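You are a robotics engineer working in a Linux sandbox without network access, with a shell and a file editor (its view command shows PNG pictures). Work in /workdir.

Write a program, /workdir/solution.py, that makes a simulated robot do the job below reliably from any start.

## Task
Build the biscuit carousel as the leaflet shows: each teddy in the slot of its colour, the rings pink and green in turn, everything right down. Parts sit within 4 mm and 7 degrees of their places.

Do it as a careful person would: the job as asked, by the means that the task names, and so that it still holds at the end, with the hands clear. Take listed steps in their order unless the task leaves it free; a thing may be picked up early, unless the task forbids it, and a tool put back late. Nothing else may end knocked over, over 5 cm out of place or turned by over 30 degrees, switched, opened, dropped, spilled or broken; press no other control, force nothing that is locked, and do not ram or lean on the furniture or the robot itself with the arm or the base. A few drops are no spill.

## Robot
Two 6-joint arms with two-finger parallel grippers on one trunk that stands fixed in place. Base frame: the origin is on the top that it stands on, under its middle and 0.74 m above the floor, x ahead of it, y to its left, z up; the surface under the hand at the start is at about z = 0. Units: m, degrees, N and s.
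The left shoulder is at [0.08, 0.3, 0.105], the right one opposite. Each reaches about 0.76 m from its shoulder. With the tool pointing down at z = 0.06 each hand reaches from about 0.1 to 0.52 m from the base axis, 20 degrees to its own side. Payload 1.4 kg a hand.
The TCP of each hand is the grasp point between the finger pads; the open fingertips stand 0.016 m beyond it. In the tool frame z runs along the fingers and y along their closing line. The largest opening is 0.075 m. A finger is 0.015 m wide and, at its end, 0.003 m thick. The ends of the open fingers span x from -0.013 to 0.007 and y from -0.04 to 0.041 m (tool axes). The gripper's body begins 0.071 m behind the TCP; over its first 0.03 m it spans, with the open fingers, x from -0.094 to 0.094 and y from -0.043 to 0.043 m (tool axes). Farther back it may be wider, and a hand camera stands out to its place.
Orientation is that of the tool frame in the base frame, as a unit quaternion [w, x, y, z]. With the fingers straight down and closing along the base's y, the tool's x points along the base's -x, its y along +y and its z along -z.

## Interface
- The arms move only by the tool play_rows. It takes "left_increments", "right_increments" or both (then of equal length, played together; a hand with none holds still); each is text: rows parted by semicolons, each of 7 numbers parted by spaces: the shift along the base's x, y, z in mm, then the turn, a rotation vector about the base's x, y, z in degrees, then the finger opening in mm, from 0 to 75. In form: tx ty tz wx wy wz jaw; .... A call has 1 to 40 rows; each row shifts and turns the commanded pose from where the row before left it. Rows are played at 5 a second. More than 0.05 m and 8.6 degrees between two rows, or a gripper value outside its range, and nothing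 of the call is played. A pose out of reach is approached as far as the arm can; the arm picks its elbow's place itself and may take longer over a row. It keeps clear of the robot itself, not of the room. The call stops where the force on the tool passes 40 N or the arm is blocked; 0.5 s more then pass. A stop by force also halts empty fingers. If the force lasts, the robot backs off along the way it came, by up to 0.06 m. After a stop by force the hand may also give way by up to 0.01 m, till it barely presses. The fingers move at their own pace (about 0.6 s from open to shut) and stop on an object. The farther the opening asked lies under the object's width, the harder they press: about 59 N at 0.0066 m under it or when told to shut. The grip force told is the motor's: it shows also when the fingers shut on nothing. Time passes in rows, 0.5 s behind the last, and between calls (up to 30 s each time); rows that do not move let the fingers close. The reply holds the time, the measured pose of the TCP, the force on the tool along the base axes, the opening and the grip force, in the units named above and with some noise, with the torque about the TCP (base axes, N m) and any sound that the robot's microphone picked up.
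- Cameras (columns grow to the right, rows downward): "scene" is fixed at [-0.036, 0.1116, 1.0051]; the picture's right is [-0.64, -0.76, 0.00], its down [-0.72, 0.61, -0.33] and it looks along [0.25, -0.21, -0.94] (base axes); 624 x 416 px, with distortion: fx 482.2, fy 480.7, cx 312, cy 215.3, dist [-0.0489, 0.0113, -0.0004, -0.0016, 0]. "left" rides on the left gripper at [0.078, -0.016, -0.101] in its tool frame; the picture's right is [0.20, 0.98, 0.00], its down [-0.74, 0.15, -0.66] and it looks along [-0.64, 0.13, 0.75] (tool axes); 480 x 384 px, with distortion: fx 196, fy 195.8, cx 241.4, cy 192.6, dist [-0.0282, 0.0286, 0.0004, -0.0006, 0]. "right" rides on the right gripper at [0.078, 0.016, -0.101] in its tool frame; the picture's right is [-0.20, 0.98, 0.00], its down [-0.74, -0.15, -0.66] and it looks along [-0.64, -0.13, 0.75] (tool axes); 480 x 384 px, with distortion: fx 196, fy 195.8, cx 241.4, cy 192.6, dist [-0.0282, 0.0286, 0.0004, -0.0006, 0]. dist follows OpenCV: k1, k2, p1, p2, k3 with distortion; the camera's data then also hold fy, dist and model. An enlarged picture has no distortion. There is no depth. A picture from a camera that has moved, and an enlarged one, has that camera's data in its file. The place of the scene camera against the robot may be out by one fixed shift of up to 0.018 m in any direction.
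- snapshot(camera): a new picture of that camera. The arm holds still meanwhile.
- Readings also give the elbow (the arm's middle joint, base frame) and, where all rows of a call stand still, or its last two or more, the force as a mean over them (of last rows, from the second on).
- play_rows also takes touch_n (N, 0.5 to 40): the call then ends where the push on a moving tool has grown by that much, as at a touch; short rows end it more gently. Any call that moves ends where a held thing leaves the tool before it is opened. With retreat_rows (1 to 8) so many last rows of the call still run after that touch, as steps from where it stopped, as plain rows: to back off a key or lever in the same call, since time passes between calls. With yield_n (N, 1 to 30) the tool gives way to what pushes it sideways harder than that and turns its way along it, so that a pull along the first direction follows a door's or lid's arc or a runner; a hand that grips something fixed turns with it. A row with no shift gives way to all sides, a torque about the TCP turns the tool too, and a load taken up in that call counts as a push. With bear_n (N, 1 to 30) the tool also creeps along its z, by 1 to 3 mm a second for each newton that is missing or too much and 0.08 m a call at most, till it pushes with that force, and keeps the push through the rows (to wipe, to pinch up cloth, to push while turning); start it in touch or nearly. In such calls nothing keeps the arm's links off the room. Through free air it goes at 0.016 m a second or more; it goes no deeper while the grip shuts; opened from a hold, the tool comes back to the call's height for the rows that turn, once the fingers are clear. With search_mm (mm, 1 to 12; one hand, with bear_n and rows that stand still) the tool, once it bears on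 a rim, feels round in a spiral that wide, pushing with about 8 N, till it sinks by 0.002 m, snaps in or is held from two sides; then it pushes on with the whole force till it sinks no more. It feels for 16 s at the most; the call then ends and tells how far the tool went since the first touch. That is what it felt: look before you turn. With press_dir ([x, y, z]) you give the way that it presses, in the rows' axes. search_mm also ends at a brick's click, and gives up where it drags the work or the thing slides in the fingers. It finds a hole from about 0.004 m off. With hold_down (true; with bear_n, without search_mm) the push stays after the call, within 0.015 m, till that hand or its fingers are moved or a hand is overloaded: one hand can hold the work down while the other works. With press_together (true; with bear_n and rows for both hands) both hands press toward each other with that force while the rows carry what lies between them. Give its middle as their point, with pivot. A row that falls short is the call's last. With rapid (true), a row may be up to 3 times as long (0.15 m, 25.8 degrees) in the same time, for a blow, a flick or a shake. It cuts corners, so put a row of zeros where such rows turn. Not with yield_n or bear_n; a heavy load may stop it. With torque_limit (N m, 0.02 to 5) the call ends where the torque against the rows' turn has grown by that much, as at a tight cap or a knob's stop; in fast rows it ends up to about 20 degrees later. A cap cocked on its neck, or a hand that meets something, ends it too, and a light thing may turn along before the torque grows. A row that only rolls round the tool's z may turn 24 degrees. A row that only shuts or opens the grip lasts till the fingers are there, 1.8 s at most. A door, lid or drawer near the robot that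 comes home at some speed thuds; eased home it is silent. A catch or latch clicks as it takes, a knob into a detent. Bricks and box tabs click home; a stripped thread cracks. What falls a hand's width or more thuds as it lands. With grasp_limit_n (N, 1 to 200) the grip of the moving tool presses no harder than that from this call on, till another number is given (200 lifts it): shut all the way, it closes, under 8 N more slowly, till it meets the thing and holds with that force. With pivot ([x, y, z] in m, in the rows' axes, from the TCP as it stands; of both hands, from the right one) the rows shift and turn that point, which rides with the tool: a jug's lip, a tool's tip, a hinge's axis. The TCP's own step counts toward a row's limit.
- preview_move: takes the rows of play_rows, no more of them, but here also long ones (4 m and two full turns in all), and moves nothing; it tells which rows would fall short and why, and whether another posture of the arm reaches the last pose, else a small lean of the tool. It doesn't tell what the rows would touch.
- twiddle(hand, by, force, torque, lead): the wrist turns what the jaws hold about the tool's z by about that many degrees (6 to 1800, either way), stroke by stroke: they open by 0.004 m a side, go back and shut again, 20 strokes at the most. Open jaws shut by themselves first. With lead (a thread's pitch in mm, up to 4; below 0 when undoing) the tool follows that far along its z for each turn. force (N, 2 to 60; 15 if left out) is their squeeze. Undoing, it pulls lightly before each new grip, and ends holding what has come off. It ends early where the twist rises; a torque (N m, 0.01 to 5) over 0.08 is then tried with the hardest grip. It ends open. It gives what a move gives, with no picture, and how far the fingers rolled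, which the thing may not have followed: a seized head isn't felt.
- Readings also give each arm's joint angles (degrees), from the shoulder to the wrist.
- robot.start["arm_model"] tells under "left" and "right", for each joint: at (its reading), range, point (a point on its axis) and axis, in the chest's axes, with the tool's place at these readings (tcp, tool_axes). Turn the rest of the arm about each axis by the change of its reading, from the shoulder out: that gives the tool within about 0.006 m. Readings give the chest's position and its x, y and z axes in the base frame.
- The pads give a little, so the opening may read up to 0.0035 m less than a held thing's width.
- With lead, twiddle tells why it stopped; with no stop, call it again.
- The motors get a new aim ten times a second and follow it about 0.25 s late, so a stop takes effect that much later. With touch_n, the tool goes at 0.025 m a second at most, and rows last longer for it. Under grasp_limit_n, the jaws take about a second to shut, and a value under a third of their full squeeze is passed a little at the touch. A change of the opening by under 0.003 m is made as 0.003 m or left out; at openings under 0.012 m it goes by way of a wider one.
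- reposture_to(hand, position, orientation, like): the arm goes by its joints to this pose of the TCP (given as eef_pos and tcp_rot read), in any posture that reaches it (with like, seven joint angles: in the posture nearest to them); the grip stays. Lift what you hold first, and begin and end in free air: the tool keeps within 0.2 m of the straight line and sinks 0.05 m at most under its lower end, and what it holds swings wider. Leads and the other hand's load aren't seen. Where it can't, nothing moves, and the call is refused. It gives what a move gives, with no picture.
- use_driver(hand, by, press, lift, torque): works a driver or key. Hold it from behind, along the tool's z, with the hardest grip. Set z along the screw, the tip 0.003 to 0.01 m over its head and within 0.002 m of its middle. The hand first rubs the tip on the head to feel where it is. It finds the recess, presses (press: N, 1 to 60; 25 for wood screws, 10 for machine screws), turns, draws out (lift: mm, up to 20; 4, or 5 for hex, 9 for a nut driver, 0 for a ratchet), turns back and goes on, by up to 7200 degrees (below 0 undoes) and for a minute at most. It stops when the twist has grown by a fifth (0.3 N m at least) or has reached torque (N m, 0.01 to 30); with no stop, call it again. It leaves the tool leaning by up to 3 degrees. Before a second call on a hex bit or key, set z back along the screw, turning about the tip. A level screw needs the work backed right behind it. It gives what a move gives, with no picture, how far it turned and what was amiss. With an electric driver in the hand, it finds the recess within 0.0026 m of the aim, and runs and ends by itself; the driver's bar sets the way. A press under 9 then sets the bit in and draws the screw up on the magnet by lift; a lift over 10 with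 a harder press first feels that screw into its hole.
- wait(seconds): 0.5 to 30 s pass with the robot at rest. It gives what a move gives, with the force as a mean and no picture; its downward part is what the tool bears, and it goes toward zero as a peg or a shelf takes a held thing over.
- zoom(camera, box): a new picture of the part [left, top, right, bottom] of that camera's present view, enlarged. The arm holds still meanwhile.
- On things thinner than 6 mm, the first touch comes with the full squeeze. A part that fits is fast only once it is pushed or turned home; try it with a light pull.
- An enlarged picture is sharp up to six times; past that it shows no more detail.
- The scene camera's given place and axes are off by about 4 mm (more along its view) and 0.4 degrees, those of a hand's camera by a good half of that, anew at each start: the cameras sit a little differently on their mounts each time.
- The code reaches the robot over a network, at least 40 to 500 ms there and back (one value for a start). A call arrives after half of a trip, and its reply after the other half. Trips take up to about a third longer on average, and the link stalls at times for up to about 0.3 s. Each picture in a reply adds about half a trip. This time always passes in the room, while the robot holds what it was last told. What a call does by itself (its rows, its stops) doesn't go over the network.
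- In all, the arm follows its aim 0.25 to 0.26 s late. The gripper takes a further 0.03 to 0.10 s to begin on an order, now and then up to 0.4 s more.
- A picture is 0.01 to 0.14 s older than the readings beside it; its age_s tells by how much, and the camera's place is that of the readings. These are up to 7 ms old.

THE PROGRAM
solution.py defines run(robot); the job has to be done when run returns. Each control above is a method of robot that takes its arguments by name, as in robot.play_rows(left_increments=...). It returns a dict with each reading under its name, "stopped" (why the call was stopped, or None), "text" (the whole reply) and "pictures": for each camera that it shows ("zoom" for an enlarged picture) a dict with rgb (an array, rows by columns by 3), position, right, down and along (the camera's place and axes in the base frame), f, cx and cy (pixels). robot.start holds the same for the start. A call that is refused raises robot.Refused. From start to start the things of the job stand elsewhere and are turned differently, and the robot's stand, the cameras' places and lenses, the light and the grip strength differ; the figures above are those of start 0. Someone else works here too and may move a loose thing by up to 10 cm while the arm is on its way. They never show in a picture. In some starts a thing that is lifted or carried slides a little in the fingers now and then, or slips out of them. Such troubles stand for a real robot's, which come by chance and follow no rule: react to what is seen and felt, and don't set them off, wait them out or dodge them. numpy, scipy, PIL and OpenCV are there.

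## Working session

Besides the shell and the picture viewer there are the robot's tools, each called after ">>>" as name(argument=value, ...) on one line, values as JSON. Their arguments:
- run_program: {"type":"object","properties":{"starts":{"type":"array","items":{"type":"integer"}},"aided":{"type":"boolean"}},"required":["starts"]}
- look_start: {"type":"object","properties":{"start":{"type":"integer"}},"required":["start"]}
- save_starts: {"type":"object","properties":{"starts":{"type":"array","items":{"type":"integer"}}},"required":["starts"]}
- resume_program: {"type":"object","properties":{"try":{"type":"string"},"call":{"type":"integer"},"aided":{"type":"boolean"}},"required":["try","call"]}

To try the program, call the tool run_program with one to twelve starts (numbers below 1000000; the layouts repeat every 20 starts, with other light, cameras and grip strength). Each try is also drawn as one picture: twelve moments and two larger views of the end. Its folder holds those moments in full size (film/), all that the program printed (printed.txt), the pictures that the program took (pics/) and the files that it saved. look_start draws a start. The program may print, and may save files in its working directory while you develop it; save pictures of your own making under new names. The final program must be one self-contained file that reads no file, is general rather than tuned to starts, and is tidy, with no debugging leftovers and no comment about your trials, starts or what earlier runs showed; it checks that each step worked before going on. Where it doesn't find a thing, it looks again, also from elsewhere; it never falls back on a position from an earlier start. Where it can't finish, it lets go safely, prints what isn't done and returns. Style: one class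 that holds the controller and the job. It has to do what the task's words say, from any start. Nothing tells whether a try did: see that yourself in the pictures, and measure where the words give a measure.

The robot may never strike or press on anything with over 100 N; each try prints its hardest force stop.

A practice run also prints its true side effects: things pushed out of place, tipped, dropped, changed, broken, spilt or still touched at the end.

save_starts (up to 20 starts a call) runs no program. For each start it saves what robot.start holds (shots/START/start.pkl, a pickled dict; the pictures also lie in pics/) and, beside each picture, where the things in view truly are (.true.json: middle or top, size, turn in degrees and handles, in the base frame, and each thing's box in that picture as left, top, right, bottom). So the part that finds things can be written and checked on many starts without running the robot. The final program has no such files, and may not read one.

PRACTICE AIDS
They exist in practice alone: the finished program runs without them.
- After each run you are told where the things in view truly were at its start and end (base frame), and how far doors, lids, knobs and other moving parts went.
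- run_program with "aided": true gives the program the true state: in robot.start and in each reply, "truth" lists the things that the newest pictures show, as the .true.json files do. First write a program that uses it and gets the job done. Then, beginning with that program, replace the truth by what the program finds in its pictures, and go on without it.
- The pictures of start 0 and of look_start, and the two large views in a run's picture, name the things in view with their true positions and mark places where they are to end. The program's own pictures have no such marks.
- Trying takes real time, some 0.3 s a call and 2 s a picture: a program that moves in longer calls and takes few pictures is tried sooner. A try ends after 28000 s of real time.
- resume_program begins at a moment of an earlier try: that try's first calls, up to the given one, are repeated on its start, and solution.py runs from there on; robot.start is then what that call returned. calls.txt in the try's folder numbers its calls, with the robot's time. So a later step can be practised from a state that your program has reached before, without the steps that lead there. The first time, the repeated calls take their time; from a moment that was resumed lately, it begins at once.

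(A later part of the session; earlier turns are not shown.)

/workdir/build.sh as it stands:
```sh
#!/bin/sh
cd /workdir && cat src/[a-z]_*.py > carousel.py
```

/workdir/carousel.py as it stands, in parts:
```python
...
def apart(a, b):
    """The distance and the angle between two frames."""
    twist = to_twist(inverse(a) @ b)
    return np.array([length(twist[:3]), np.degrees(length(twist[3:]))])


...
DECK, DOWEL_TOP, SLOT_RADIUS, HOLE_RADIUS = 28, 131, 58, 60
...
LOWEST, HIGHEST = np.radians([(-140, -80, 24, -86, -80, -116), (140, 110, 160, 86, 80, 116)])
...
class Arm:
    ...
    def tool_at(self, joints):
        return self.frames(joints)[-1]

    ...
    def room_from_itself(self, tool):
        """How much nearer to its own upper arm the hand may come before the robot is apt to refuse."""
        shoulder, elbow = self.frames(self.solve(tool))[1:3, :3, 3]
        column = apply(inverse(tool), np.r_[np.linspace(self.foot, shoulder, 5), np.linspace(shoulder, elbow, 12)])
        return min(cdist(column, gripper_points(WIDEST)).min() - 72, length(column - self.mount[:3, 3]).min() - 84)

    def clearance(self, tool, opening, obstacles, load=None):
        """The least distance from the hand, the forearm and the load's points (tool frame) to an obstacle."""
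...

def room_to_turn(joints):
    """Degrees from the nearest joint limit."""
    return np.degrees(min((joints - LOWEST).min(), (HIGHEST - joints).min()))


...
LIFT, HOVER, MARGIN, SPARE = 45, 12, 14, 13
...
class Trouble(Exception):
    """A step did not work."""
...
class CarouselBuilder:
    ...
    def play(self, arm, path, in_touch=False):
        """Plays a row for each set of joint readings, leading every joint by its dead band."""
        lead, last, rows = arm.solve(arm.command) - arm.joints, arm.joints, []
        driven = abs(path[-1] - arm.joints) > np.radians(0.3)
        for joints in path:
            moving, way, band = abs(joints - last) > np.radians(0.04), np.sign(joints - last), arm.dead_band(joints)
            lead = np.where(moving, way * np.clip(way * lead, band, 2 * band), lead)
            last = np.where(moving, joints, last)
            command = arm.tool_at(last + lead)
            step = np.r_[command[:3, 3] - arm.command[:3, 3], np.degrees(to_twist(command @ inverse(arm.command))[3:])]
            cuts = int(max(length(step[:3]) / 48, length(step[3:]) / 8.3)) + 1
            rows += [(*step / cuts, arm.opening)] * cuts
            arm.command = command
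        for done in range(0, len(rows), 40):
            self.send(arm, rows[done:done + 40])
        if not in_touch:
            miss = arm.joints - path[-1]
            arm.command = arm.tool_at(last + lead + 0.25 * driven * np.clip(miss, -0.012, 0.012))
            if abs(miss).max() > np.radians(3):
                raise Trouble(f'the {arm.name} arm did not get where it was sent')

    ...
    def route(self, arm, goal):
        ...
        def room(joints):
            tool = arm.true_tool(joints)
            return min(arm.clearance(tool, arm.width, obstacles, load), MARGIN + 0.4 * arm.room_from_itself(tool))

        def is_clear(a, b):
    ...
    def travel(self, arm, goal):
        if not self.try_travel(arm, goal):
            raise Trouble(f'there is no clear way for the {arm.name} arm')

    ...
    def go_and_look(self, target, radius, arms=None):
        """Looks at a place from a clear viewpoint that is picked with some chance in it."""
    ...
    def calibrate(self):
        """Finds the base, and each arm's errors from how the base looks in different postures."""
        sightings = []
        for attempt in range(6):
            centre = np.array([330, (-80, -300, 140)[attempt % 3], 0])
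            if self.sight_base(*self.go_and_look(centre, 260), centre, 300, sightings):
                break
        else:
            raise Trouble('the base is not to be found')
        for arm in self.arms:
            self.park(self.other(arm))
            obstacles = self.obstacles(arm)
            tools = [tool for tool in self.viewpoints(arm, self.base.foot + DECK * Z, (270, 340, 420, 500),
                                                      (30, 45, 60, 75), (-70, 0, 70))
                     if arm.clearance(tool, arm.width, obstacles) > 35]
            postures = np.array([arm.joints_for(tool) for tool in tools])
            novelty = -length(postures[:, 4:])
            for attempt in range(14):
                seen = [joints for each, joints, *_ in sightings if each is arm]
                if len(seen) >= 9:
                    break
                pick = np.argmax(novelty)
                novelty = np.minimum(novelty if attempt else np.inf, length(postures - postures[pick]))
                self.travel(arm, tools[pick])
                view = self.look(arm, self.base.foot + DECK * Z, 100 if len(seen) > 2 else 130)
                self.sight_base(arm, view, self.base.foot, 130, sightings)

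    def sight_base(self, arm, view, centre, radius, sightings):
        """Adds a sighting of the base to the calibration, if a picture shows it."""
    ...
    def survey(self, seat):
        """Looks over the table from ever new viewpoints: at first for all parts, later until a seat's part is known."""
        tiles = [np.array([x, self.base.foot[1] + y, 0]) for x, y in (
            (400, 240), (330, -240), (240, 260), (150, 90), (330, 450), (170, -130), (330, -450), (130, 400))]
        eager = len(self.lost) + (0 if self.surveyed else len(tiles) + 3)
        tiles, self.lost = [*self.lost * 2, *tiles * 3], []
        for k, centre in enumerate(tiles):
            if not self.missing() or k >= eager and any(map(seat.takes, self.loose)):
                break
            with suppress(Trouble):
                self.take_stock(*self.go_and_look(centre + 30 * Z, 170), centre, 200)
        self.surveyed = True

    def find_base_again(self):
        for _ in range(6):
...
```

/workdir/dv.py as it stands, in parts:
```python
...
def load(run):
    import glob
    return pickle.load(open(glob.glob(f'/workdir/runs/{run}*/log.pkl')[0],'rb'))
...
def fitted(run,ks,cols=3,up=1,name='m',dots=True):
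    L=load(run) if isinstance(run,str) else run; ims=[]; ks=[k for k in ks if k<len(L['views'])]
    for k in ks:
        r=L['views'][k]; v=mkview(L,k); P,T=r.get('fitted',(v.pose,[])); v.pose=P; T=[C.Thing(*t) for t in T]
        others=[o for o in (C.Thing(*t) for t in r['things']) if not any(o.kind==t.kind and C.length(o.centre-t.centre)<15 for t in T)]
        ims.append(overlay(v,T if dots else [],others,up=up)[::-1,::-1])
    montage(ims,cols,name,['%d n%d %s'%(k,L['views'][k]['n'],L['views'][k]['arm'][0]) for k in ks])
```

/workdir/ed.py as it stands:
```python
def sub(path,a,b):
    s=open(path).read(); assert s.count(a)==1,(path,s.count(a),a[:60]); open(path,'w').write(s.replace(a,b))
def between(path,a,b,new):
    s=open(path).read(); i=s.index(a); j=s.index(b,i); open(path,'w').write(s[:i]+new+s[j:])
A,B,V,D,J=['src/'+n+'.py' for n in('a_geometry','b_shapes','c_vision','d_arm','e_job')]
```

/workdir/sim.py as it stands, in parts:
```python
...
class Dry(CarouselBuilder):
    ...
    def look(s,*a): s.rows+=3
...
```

View /workdir/v/m.png

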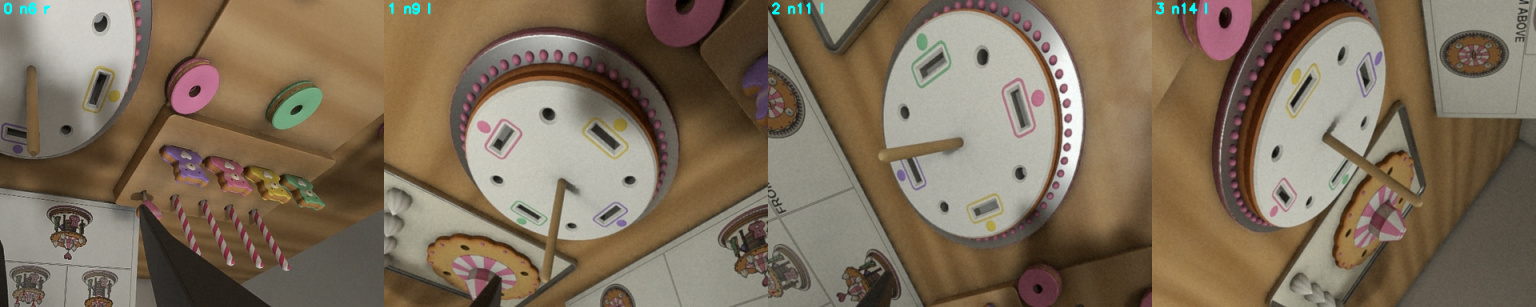

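```bash
cd /workdir; export OMP_NUM_THREADS=1 OPENBLAS_NUM_THREADS=1; cat > miss.py <<'E'
import dv,sys,numpy as np
for run in sys.argv[1:]:
    L=dv.load(run); n0=0
    for m in L['moves']:
        e=np.degrees(m['q']-m['path'][-1])
        if abs(e).max()>2.2 and not m['touch']:
            print(run,m['n'],m['arm'],len(m['path']),'from',np.degrees(m['q0']).round(),'to',np.degrees(m['path'][-1]).round(),'miss',e.round(1))
            r=[l for l in L['log'][:m['n']] if l['name']=='play_rows'][-1]['r']
            print('    ',r[m['arm']+'_force'],r[m['arm']+'_joint angles'],r['text'][:r['text'].index('time_s')][:200] if 'time_s' in r['text'] else '',[ (k,v) for k,v in r.items() if k not in('text','truth') and not k.startswith(('left_','right_','chest','time','stopped'))])
E
python3 miss.py 034_start13 034_start0 031_start5 | cut -c1-330
```

```text
034_start13 15 left 38 from [-60. -66. 124.  60.   2.  76.] to [-15. -69. 129.  70.  35. -50.] miss [ 4.5  0.9 -0.4  1.9  3.3  3. ]
     [0.5, 0.6, 2.6] [10.3, -68.6, 0.0, 128.8, 72.0, 51.6, 47.2]  [("left joints allow a turn about the tool's z of", [140.0, -10.0])]
034_start0 238 right 11 from [ 35. -16. 116.  35.   1.  -1.] to [ 51. -60. 114.  72.  15.   9.] miss [-3.5  0.1 -0.2 -0.4 -3.1 -1.6]
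     [-0.1, 0.3, -0.3] [46.7, -59.8, 0.0, 113.9, 71.7, 101.6, 7.0]  [("right joints allow a turn about the tool's z of", [0.0, 0.0])]
034_start0 243 right 19 from [-29. -28.  99.  75.  -1.  -3.] to [ 51. -60. 114.  72.  15.   9.] miss [ 3.5  0.2 -0.1 -0.2  2.9  2.3]
     [1.1, 0.2, 0.4] [53.9, -59.7, 0.0, 113.9, 72.0, 107.8, 11.1]  [("right joints allow a turn about the tool's z of", [0.0, 0.0])]
034_start0 248 right 19 from [-29. -28. 100.  74.  -1.  -3.] to [ 51. -60. 114.  72.  15.   9.] miss [ 4.2  0.3 -0.2 -0.4  3.9  2.8]
     [0.9, 0.8, 1.1] [54.8, -59.7, 0.0, 113.9, 71.8, 109.0, 11.7]  [("right joints allow a turn about the tool's z of", [0.0, 0.0])]
034_start0 479 left 3 from [-68.  53.  42.  66. -39. -60.] to [-68.  53.  42.  65. -40. -60.] miss [-0.1  1.  -2.5  0.7 -0.2  0.2]
     [-0.2, 0.5, -1.2] [67.6, 54.1, 0.0, 39.7, 66.2, 129.8, 60.0]  [("left joints allow a turn about the tool's z of", [20.0, -50.0])]
031_start5 460 left 7 from [  9.   4. 114.  37.   4.   6.] to [  9.   2. 106.  47.   4.   6.] miss [  0.    1.5   8.7 -10.2   0.    0. ]
     [0.0, 0.6, -1.2] [-8.6, 3.7, 0.0, 114.3, 37.1, 85.6, -6.1]  [("left joints allow a turn about the tool's z of", [110.0, -130.0])]
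031_start5 971 right 106 from [ 45.  42.  40.  77. -13. -33.] to [  52.   56.   14.  120.  -21. -121.] miss [ -1.9 -23.2  45.3 -34.4  -3.1  12.5]
     [4.0, 1.1, 3.6] [49.9, 32.7, 0.0, 59.4, 85.3, 65.9, -108.2]  [("right joints allow a turn about the tool's z of", [0.0, 0.0])]
031_start5 976 right 44 from [  50.   33.   59.   85.  -24. -108.] to [-29. -28. 100.  73.   2.  -2.] miss [ 4.7 -3.1  6.5 -2.1 13.  14.7]
     [-0.2, 0.0, -0.4] [-23.7, -31.3, 0.0, 106.2, 71.4, 105.0, 12.6]  [("right joints allow a turn about the tool's z of", [110.0, -150.0])]
031_start5 981 right 21 from [-24. -31. 106.  71.  15.  13.] to [55.  4. 82. 65.  5.  6.] miss [ 3.4 -1.2  5.2 -2.2 10.2 13.2]
     [-1.9, -1.8, -3.2] [57.9, 2.6, 0.0, 87.7, 62.7, 104.8, 18.9]  [("right joints allow a turn about the tool's z of", [100.0, -140.0])]
031_start5 986 right 13 from [58.  3. 88. 63. 15. 19.] to [  8. -27. 107.  72.  -3.  -9.] miss [ 4.6 -3.2  5.9 -2.7 11.  14. ]
     [1.3, 1.0, 1.6] [12.5, -30.5, 0.0, 113.3, 69.2, 98.2, 4.6]  [("right joints allow a turn about the tool's z of", [130.0, -140.0])]
031_start5 988 right 19 from [ 12. -30. 113.  69.   8.   5.] to [69. 16. 80. 40. -4. -7.] miss [ 2.7 -2.3  6.8 -4.8 10.5 11.7]
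     [-0.2, -3.3, -1.7] [71.6, 13.4, 0.0, 86.8, 35.1, 96.4, 4.7]  [("right joints allow a turn about the tool's z of", [110.0, -120.0])]
031_start5 989 right 24 from [72. 13. 87. 35.  6.  5.] to [-29. -28. 100.  73.   2.  -2.] miss [ 3.6 -1.9  5.7 -2.5 10.4 13. ]
     [1.9, 1.4, 1.3] [-24.9, -30.1, 0.0, 105.5, 70.9, 102.4, 10.9]  [("right joints allow a turn about the tool's z of", [120.0, -140.0])]
031_start5 993 right 24 from [-25. -30. 105.  71.  12.  11.] to [ 46. -40. 111.  81.  -7. -16.] miss [10.5 -4.6  6.2 -2.  13.3 19. ]
     [0.9, 0.0, 0.8] [56.0, -44.6, 0.0, 117.5, 79.2, 96.7, 3.3]  [("right joints allow a turn about the tool's z of", [110.0, -90.0])]
031_start5 994 right 21 from [ 56. -45. 118.  79.   7.   3.] to [-31. -22. 105.  69.   1.  -4.] miss [ 2.7 -0.3  4.1 -3.3  9.5 12.1]
     [-0.8, 1.1, -1.5] [-28.2, -22.7, 0.0, 109.0, 66.1, 100.3, 7.9]  [("right joints allow a turn about the tool's z of", [120.0, -140.0])]
031_start5 995 right 31 from [-28. -23. 109.  66.  10.   8.] to [ 77.  23.  49.  64.  -9. -12.] miss [ 3.  -5.6 12.1 -7.3 10.4 11.7]
     [-1.5, -3.2, -4.3] [80.2, 17.5, 0.0, 60.8, 56.9, 91.9, -0.1]  [("right joints allow a turn about the tool's z of", [120.0, -120.0])]
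031_start5 996 right 26 from [80. 18. 61. 57.  2. -0.] to [-29. -28. 100.  73.   2.  -2.] miss [ 3.1 -1.3  5.3 -2.2 11.1 12.6]
     [0.8, 1.7, 1.0] [-25.3, -29.4, 0.0, 104.9, 71.3, 103.2, 10.6]  [("right joints allow a turn about the tool's z of", [120.0, -140.0])]
031_start5 997 right 15 from [-25. -29. 105.  71.  13.  10.] to [  8. -27. 107.  72.  -3.  -9.] miss [ 3.4 -1.5  5.6 -1.6  9.8 12.9]
     [1.7, -0.7, 1.3] [11.4, -28.6, 0.0, 112.8, 70.5, 97.2, 3.7]  [("right joints allow a turn about the tool's z of", [130.0, -130.0])]
031_start5 998 right 19 from [ 11. -29. 113.  70.   7.   4.] to [69. 16. 80. 40. -4. -7.] miss [ 2.6 -1.6  5.2 -2.8 10.2 11.6]
     [0.2, -2.0, -1.6] [71.5, 14.1, 0.0, 85.3, 37.0, 96.1, 4.6]  [("right joints allow a turn about the tool's z of", [110.0, -120.0])]
031_start5 999 right 24 from [72. 14. 85. 37.  6.  5.] to [-29. -28. 100.  73.   2.  -2.] miss [ 2.7 -0.5  4.7 -2.1  9.4 12.1]
     [0.5, -0.5, 1.3] [-25.8, -28.6, 0.0, 104.4, 71.4, 101.4, 10.0]  [("right joints allow a turn about the tool's z of", [120.0, -140.0])]
031_start5 1002 right 21 from [-26. -29. 104.  71.  11.  10.] to [ 64. -40. 111.  82.   9.  14.] miss [ 7.4 -0.2  4.2  3.1  9.1 18.1]
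     [0.1, -0.1, 1.2] [71.6, -40.6, 0.0, 115.4, 85.1, 108.0, 32.4]  [("right joints allow a turn about the tool's z of", [80.0, -50.0])]
031_start5 1003 right 24 from [ 72. -41. 115.  85.  18.  32.] to [-31. -22. 105.  69.   1.  -4.] miss [ 2.1  0.7  3.  -3.1  8.9 11.6]
     [-0.5, 0.7, 0.2] [-28.7, -21.7, 0.0, 107.9, 66.3, 99.8, 7.5]  [("right joints allow a turn about the tool's z of", [120.0, -130.0])]
031_start5 1004 right 31 from [-29. -22. 108.  66.  10.   7.] to [ 77.  23.  49.  64.  -9. -12.] miss [ 2.7 -4.7 10.3 -6.4  9.4 11.4]
     [0.7, -1.0, -1.1] [79.9, 18.5, 0.0, 58.9, 57.9, 90.8, -0.5]  [("right joints allow a turn about the tool's z of", [120.0, -120.0])]
031_start5 1005 right 26 from [80. 18. 59. 58.  1. -0.] to [-29. -28. 100.  73.   2.  -2.] miss [ 2.8 -0.4  4.5 -1.9 10.2 12. ]
     [-0.1, 0.4, 0.8] [-25.7, -28.5, 0.0, 104.1, 71.7, 102.3, 9.9]  [("right joints allow a turn about the tool's z of", [120.0, -140.0])]
031_start5 1006 right 14 from [-26. -29. 104.  72.  12.  10.] to [  8. -27. 107.  72.  -3.  -9.] miss [ 2.7 -0.7  4.8 -1.4  8.9 12. ]
     [0.5, -0.7, 0.7] [10.5, -28.0, 0.0, 112.2, 70.6, 96.1, 2.6]  [("right joints allow a turn about the tool's z of", [130.0, -130.0])]
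031_start5 1007 right 19 from [ 11. -28. 112.  71.   6.   3.] to [69. 16. 80. 40. -4. -7.] miss [ 2.1 -1.4  4.4 -2.1  9.1 11. ]
     [0.2, -0.7, 0.3] [71.0, 14.3, 0.0, 84.4, 37.8, 95.1, 4.1]  [("right joints allow a turn about the tool's z of", [110.0, -120.0])]
031_start5 1008 right 24 from [71. 14. 84. 38.  5.  4.] to [-29. -28. 100.  73.   2.  -2.] miss [ 2.2  0.3  3.8 -1.7  8.6 11.4]
     [0.2, -0.5, -0.2] [-26.4, -27.9, 0.0, 103.5, 71.8, 100.5, 9.2]  [("right joints allow a turn about the tool's z of", [120.0, -140.0])]
031_start5 1011 right 22 from [-26. -28. 103.  72.  10.   9.] to [ 64. -40. 111.  82.   9.  14.] miss [ 6.4 -0.3  3.5  2.8  8.2 16.5]
     [1.1, 0.8, 1.4] [70.5, -40.8, 0.0, 114.8, 84.8, 107.2, 30.9]  [("right joints allow a turn about the tool's z of", [90.0, -50.0])]
031_start5 1012 right 24 from [ 71. -41. 115.  85.  17.  31.] to [-31. -22. 105.  69.   1.  -4.] miss [ 2.   1.1  2.2 -2.7  8.3 11.3]
     [-0.7, 0.7, -1.3] [-28.8, -21.3, 0.0, 107.2, 66.7, 99.1, 7.2]  [("right joints allow a turn about the tool's z of", [120.0, -130.0])]
031_start5 1013 right 31 from [-29. -21. 107.  67.   9.   7.] to [ 77.  23.  49.  64.  -9. -12.] miss [ 2.2 -4.3  8.9 -4.8  8.7 11. ]
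     [0.2, -2.6, -2.2] [79.4, 18.8, 0.0, 57.6, 59.3, 90.1, -0.9]  [("right joints allow a turn about the tool's z of", [120.0, -120.0])]
031_start5 1017 right 26 from [80. 19. 57. 59.  0. -1.] to [-29. -28. 100.  73.   2.  -2.] miss [ 2.   0.   3.2 -1.4  9.  11.1]
     [0.1, -0.4, 1.3] [-26.7, -28.0, 0.0, 102.9, 72.1, 100.9, 8.9]  [("right joints allow a turn about the tool's z of", [120.0, -140.0])]
031_start5 1025 right 14 from [-27. -28. 103.  72.  11.   9.] to [  8. -27. 107.  72.  -3.  -9.] miss [ 2.1 -0.2  3.7 -2.3  8.1 11.3]
     [1.9, 0.1, 1.0] [9.9, -27.4, 0.0, 111.1, 69.9, 95.3, 2.0]  [("right joints allow a turn about the tool's z of", [130.0, -130.0])]
031_start5 1026 right 19 from [ 10. -27. 111.  70.   5.   2.] to [69. 16. 80. 40. -4. -7.] miss [ 1.6 -1.6  4.  -2.   8.1 10.3]
     [0.4, -2.7, -0.5] [70.5, 14.0, 0.0, 84.3, 37.7, 94.0, 3.4]  [("right joints allow a turn about the tool's z of", [110.0, -120.0])]
031_start5 1027 right 24 from [70. 14. 84. 38.  4.  3.] to [-29. -28. 100.  73.   2.  -2.] miss [ 2.1  0.2  3.1 -1.4  8.  11.3]
     [1.3, 1.0, 1.9] [-26.6, -28.0, 0.0, 102.8, 72.0, 99.9, 9.1]  [("right joints allow a turn about the tool's z of", [120.0, -140.0])]
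031_start5 1039 right 16 from [-27. -28. 103.  72.  10.   9.] to [ 38. -13. 129.  43.  13.  28.] miss [ 0.8  3.6 -0.   2.4  5.7 11.8]
     [-1.3, -1.4, 0.3] [39.2, -9.1, 0.0, 129.0, 45.0, 109.1, 40.0]  [("right joints allow a turn about the tool's z of", [80.0, -170.0])]
031_start5 1047 right 19 from [ 35.  -1. 111.  77.  15.  77.] to [-29. -28. 100.  73.   2.  -2.] miss [ 1.9  0.3  2.1 -1.9  7.4 10.9]
     [0.7, 0.8, 0.1] [-26.7, -27.9, 0.0, 101.9, 71.6, 99.4, 8.8]  [("right joints allow a turn about the tool's z of", [120.0, -140.0])]
031_start5 1050 right 26 from [-27. -28. 102.  71.   9.   9.] to [ 30. -12. 128.  44. -15. -40.] miss [ 1.3 -2.4  4.9 -5.8  6.5 11.4]
     [0.1, -0.7, 1.4] [31.6, -14.3, 0.0, 133.4, 38.1, 81.7, -28.8]  [("right joints allow a turn about the tool's z of", [160.0, -90.0])]
031_start5 1057 right 16 from [ 33. -21. 129.  45.  -8.   1.] to [-29. -28. 100.  73.   2.  -2.] miss [ 1.6  1.   1.5 -1.   8.  10.6]
     [0.7, 1.0, -0.2] [-26.9, -27.2, 0.0, 101.2, 72.4, 100.1, 8.5]  [("right joints allow a turn about the tool's z of", [120.0, -140.0])]
031_start5 1060 right 17 from [-27. -28. 101.  72.  10.   8.] to [ 41.  -7. 124.  52.  22.  61.] miss [-1.1  4.  -1.3  4.3  1.6 11.6]
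     [0.4, -0.7, 1.2] [39.8, -3.2, 0.0, 122.5, 56.6, 113.9, 72.3]  [("right joints allow a turn about the tool's z of", [40.0, -200.0])]
031_start5 1067 right 24 from [ 34.   2. 109.  82.  22. 100.] to [-29. -28. 100.  73.   2.  -2.] miss [ 1.7  0.   1.9 -1.3  7.1 10.4]
     [1.0, 0.5, -0.2] [-26.9, -28.1, 0.0, 101.6, 72.2, 99.0, 8.2]  [("right joints allow a turn about the tool's z of", [120.0, -140.0])]
031_start5 1070 right 33 from [-27. -28. 101.  72.   9.   8.] to [ 28.  -6. 123.  55. -23. -73.] miss [-0.1 -4.4  6.4 -7.8  2.6 11.1]
     [-0.5, 0.0, 1.0] [28.0, -10.1, 0.0, 129.0, 47.0, 70.1, -62.4]  [("right joints allow a turn about the tool's z of", [200.0, -50.0])]
031_start5 1076 right 24 from [ 29. -20. 132.  44. -18. -41.] to [-29. -28. 100.  73.   2.  -2.] miss [ 0.6 -0.1  1.7 -0.5  6.8 10.2]
     [0.3, 1.2, -1.3] [-27.8, -28.3, 0.0, 101.4, 73.0, 98.8, 8.1]  [("right joints allow a turn about the tool's z of", [120.0, -140.0])]
```

```bash
cd /workdir; export OMP_NUM_THREADS=1 OPENBLAS_NUM_THREADS=1; python3 - <<'E'
from ed import *
between(D,"def room_to_turn(joints):","\n\n\n" if False else "    return np.degrees(min((joints - LOWEST)",'''def room_to_turn(joints):
    """Degrees from the nearest joint limit, or from where the wrist comes too near the axis of the arm's swing."""
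    out = 20 + (264, 252, 74) @ np.sin(np.cumsum(joints[1:4]) - np.radians((0, 13.8, 0)))
''')
sub(D,"return np.degrees(min((joints - LOWEST).min(), (HIGHEST - joints).min()))","return np.degrees(min((joints - LOWEST).min(), (HIGHEST - joints).min(), (out - 60) / 250))")
sub(J,"""        lead, last, rows = arm.solve""","""        if min(map(room_to_turn, path)) < min(room_to_turn(arm.joints), 0) - 1:
            raise Trouble(f'the {arm.name} arm cannot reach where it should go')
        lead, last, rows = arm.solve""")
sub(J,"""            if abs(miss).max() > np.radians(3):
""","""            if (apart(arm.reading, arm.tool_at(path[-1])) > (14, 3)).any():
                arm.command = arm.reading
""")
sub(J,"""            return min(arm.clearance(tool, arm.width, obstacles, load), MARGIN + 0.4 * arm.room_from_itself(tool))
""","""            return min(arm.clearance(tool, arm.width, obstacles, load), MARGIN + 0.4 * arm.room_from_itself(tool),
                       MARGIN + 4 * room_to_turn(joints))
""")
sub(J,"""                self.travel(arm, tools[pick])
                view = self.look(arm, self.base.foot + DECK * Z, 100 if len(seen) > 2 else 130)
                self.sight_base(arm, view, self.base.foot, 130, sightings)
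""","""                with suppress(Trouble):
                    self.travel(arm, tools[pick])
                    view = self.look(arm, self.base.foot + DECK * Z, 100 if len(seen) > 2 else 130)
                    self.sight_base(arm, view, self.base.foot, 130, sightings)
""")
sub(J,"""            if self.sight_base(*self.go_and_look(centre, 260), centre, 300, sightings):
                break
""","""            with suppress(Trouble):
                if self.sight_base(*self.go_and_look(centre, 260), centre, 300, sightings):
                    break
""")
E
./build.sh; grep -n "PLAN" runs/034_start0/dev.txt | sed -n '7,14p'; sed -n '160,200p' runs/034_start0/dev.txt | cut -c1-190
```

```text
116:[242 t486] PLAN pink ring left cost 12 tilt 35 width 41 short 0 posts 3
119:[247 t499] PLAN pink ring left cost 12 tilt 35 width 41 short 0 posts 3
122:[252 t512] PLAN pink ring left cost 12 tilt 35 width 41 short 0 posts 3
143:[283 t557] PLAN purple teddy right cost 14 tilt 24 width 10 short 0 posts 3
166:[316 t600] PLAN green teddy left cost 17 tilt 45 width 10 short 0 posts 0
221:[386 t688] PLAN green teddy left cost 13 tilt 43 width 10 short 0 posts 0
275:[445 t739] PLAN green teddy left cost 16 tilt 45 width 10 short 0 posts 0
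331:[507 t793] PLAN green teddy left cost 20 tilt 46 width 10 short 0 posts 0
     T[-0.3 -0.8 -3.7] miss [1.1 0.6 2.3] Fz 1.3 sq 17.6
[312 t596]  sight v118 teddy 0.63/243 0.88/238; part [ 1.   0.4 -0.3  0.5 -0.6  0. ] base [-0.5 -0.5 -0.7  0.  -0.  -0.1] TRUE [ 400. -107.   47.] yaw -90.0 tilt 1
[312 t596]    above [0.  0.5 0.9]
[316 t600]  sight v120 teddy 0.68/385 0.88/261; part [ 0.2 -0.6  0.6  0.   0.1 -1.8] base [-0.4 -0.1  0.3  0.  -0.   0. ] TRUE [ 400. -107.   47.] yaw -90.0 tilt 1
[316 t600]  INSPECT [0.8 1.8]
[316 t600] checkpoint
[316 t600] PLAN green teddy left cost 17 tilt 45 width 10 short 0 posts 0
[320 t608]  locate v122 teddy like 0.71 [352.7 243.1  40.6] moved [-1.   2.6  0.9  0.3 -0.3  0.3] TRUE [351. 245.  42.] yaw -90.0 tilt 0
[322 t612]  locate v123 teddy like 0.74 [349.9 243.4  41.9] moved [ 0.2  2.4  1.2 -0.6  0.2 -0.2] TRUE [351. 245.  42.] yaw -90.0 tilt 0
[325 t615]  locate v124 teddy like 0.68 [349.9 243.4  41.9] moved [-0.1  0.   0.1 -0.1  0.1 -0.2] TRUE [351. 245.  42.] yaw -90.0 tilt 0
[327 t618]  held width 9.0 force 23.2 steps 1
[333 t641]  sight v125 teddy 0.75/132 0.76/100; part [-2.4  0.6  4.2  0.  -1.9  0.3] base [-3.4  1.  -2.   0.4 -0.   0.2] TRUE [ 345. -167.   78.] yaw 1.0 tilt 0
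[333 t641]    above [10.5 -0.2 30.4]
     g[-8.9  0.  -9. ] miss [-0.6  1.8 -2.3] Fz 0.8 sq 22.6
[336 t643]  sight v127 teddy 0.83/133 0.73/108; part [-0.2 -0.1  1.3 -0.1 -0.4  0.1] base [-3.7  1.1 -2.   0.4  0.2  0.3] TRUE [ 335. -166.   66.] yaw 1.0 tilt 2
[336 t643]    above [ 0.8  1.7 18. ]
     g[-0.7 -0.8  0.1] miss [-1.2 -0.1 -3. ] Fz 0.8 sq 22.7
     g[0.9 0.5 2.9] miss [ 0.7 -0.3  2.5] Fz 0.6 sq 23.2
     T[-0.5  0.  -9.5] miss [ 1.8 -0.4  0.9] Fz 0.6 sq 22.2
     T[-1.6  0.4 -5.3] miss [ 1.7 -1.6  5.6] Fz 3.3 sq 22.6
     T[ -2.5   2.3 -10. ] miss [ 2.6 -3.   8.7] Fz 5.1 sq 22.6
[343 t650]  sight v129 teddy 0.79/136 0.70/115; part [ 0.5 -0.3 -0.1  0.3 -0.9  0.2] base [-3.9  1.  -3.2  0.4  0.1  0.2] TRUE [ 335. -169.   59.] yaw 1.0 tilt 1
[343 t650]    above [ 1.6 -1.6 11.7]
[346 t653]  sight v131 teddy 0.79/133 0.73/113; part [ 0.   0.2  1.5 -0.3  0.4 -0.1] base [-3.9  0.7 -2.2  0.4  0.1  0.3] TRUE [ 333. -170.   71.] yaw 1.0 tilt 2
[346 t653]    above [-0.1 -2.4 22.5]
     g[ 0.7  2.  -1.3] miss [-0.6 -0.   0.9] Fz 1.0 sq 22.7
[349 t654]  sight v133 teddy 0.85/133 0.74/112; part [ 0.3  0.5  0.3 -0.2  0.5 -0.4] base [-3.4  1.2 -1.8  0.3 -0.   0.2] TRUE [ 332. -168.   70.] yaw 1.0 tilt 3
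[349 t654]    above [-1.3 -0.1 21. ]
     g[ 0.3  2.3 -3.1] miss [ 1.1  1.8 -4.2] Fz 1.1 sq 22.4
     g[-1.3 -1.1  4.1] miss [3. 0. 3.] Fz 0.6 sq 22.4
     g[-2.5 -0.3 -2.9] miss [-1.3  0.8 -2.3] Fz -1.0 sq 22.7
     g[ 1.3 -0.7  2.3] miss [-1.8  0.9 -4.2] Fz -2.0 sq 23.1
     T[ 1.6 -0.4 -2.9] miss [2.6 0.8 0.9] Fz 0.2 sq 22.6
     T[-2.4 -0.8 -5.4] miss [ 3.  -0.5  3.8] Fz 5.1 sq 22.9
     T[-4.8  0.8 -8.2] miss [ 4.8 -1.8  9. ] Fz 3.8 sq 22.6
[358 t664]  sight v135 teddy 0.80/133 0.70/116; part [ 0.4  0.  -0.5  0.2 -0.3  0.3] base [-4.3  1.1 -2.4  0.3  0.1  0.3] TRUE [ 335. -166.   59.] yaw 1.0 tilt 2
[358 t664]    above [ 2.2  1.1 11.6]
[361 t666]  sight v137 teddy 0.79/133 0.73/112; part [ 0.3  0.2  0.4  0.2  0.5 -0.1] base [-3.8  1.  -1.9  0.3  0.1  0.2] TRUE [ 331. -168.   74.] yaw 1.0 tilt 2
[361 t666]    above [-2.4 -0.5 25.1]
     g[ 2.7 -0.5 -4. ] miss [-0.4  0.7 -1.2] Fz -1.3 sq 22.3
[364 t667]  sight v139 teddy 0.82/134 0.74/112; part [ 0.2 -0.2  1.   0.1  0.1  0. ] base [-3.3  1.  -2.3  0.4  0.   0.3] TRUE [ 333. -168.   68.] yaw 1.0 tilt 3
```

```bash
cd /workdir; export OMP_NUM_THREADS=1 OPENBLAS_NUM_THREADS=1; grep -n "CAL" -A2 runs/034_start0/dev.txt | cut -c1-150; python3 - <<'E'
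import dv
L=dv.load('034_start0'); dv.fitted(L,[125,126,129,130],4)
import numpy as np, carousel as C
for k in (125,126): v=L['views'][k]; print(np.degrees(v['joints']).round(), v['pose'][:3,3].round())
E
```

```text
1:[44 t147] CAL [ 342.9 -109.6    0.     0.     0.     1.3] TRUE [ 342. -109.   65.] yaw -89.0 tilt 0 
2-   [-0.6  0.3 -0.1 -1.1 -1.6 -3.5] [-1.  2.  5.] 
3-   [ 0.6  0.5 -0.5 -0.3  2.   3.9] [ 1. -1.  0.]
[-67.  55.  37.  68. -39. -58.] [ 213. -186.  104.]
[-29. -29. 100.  74.  -0.  -3.] [ 143. -329.  288.]
```

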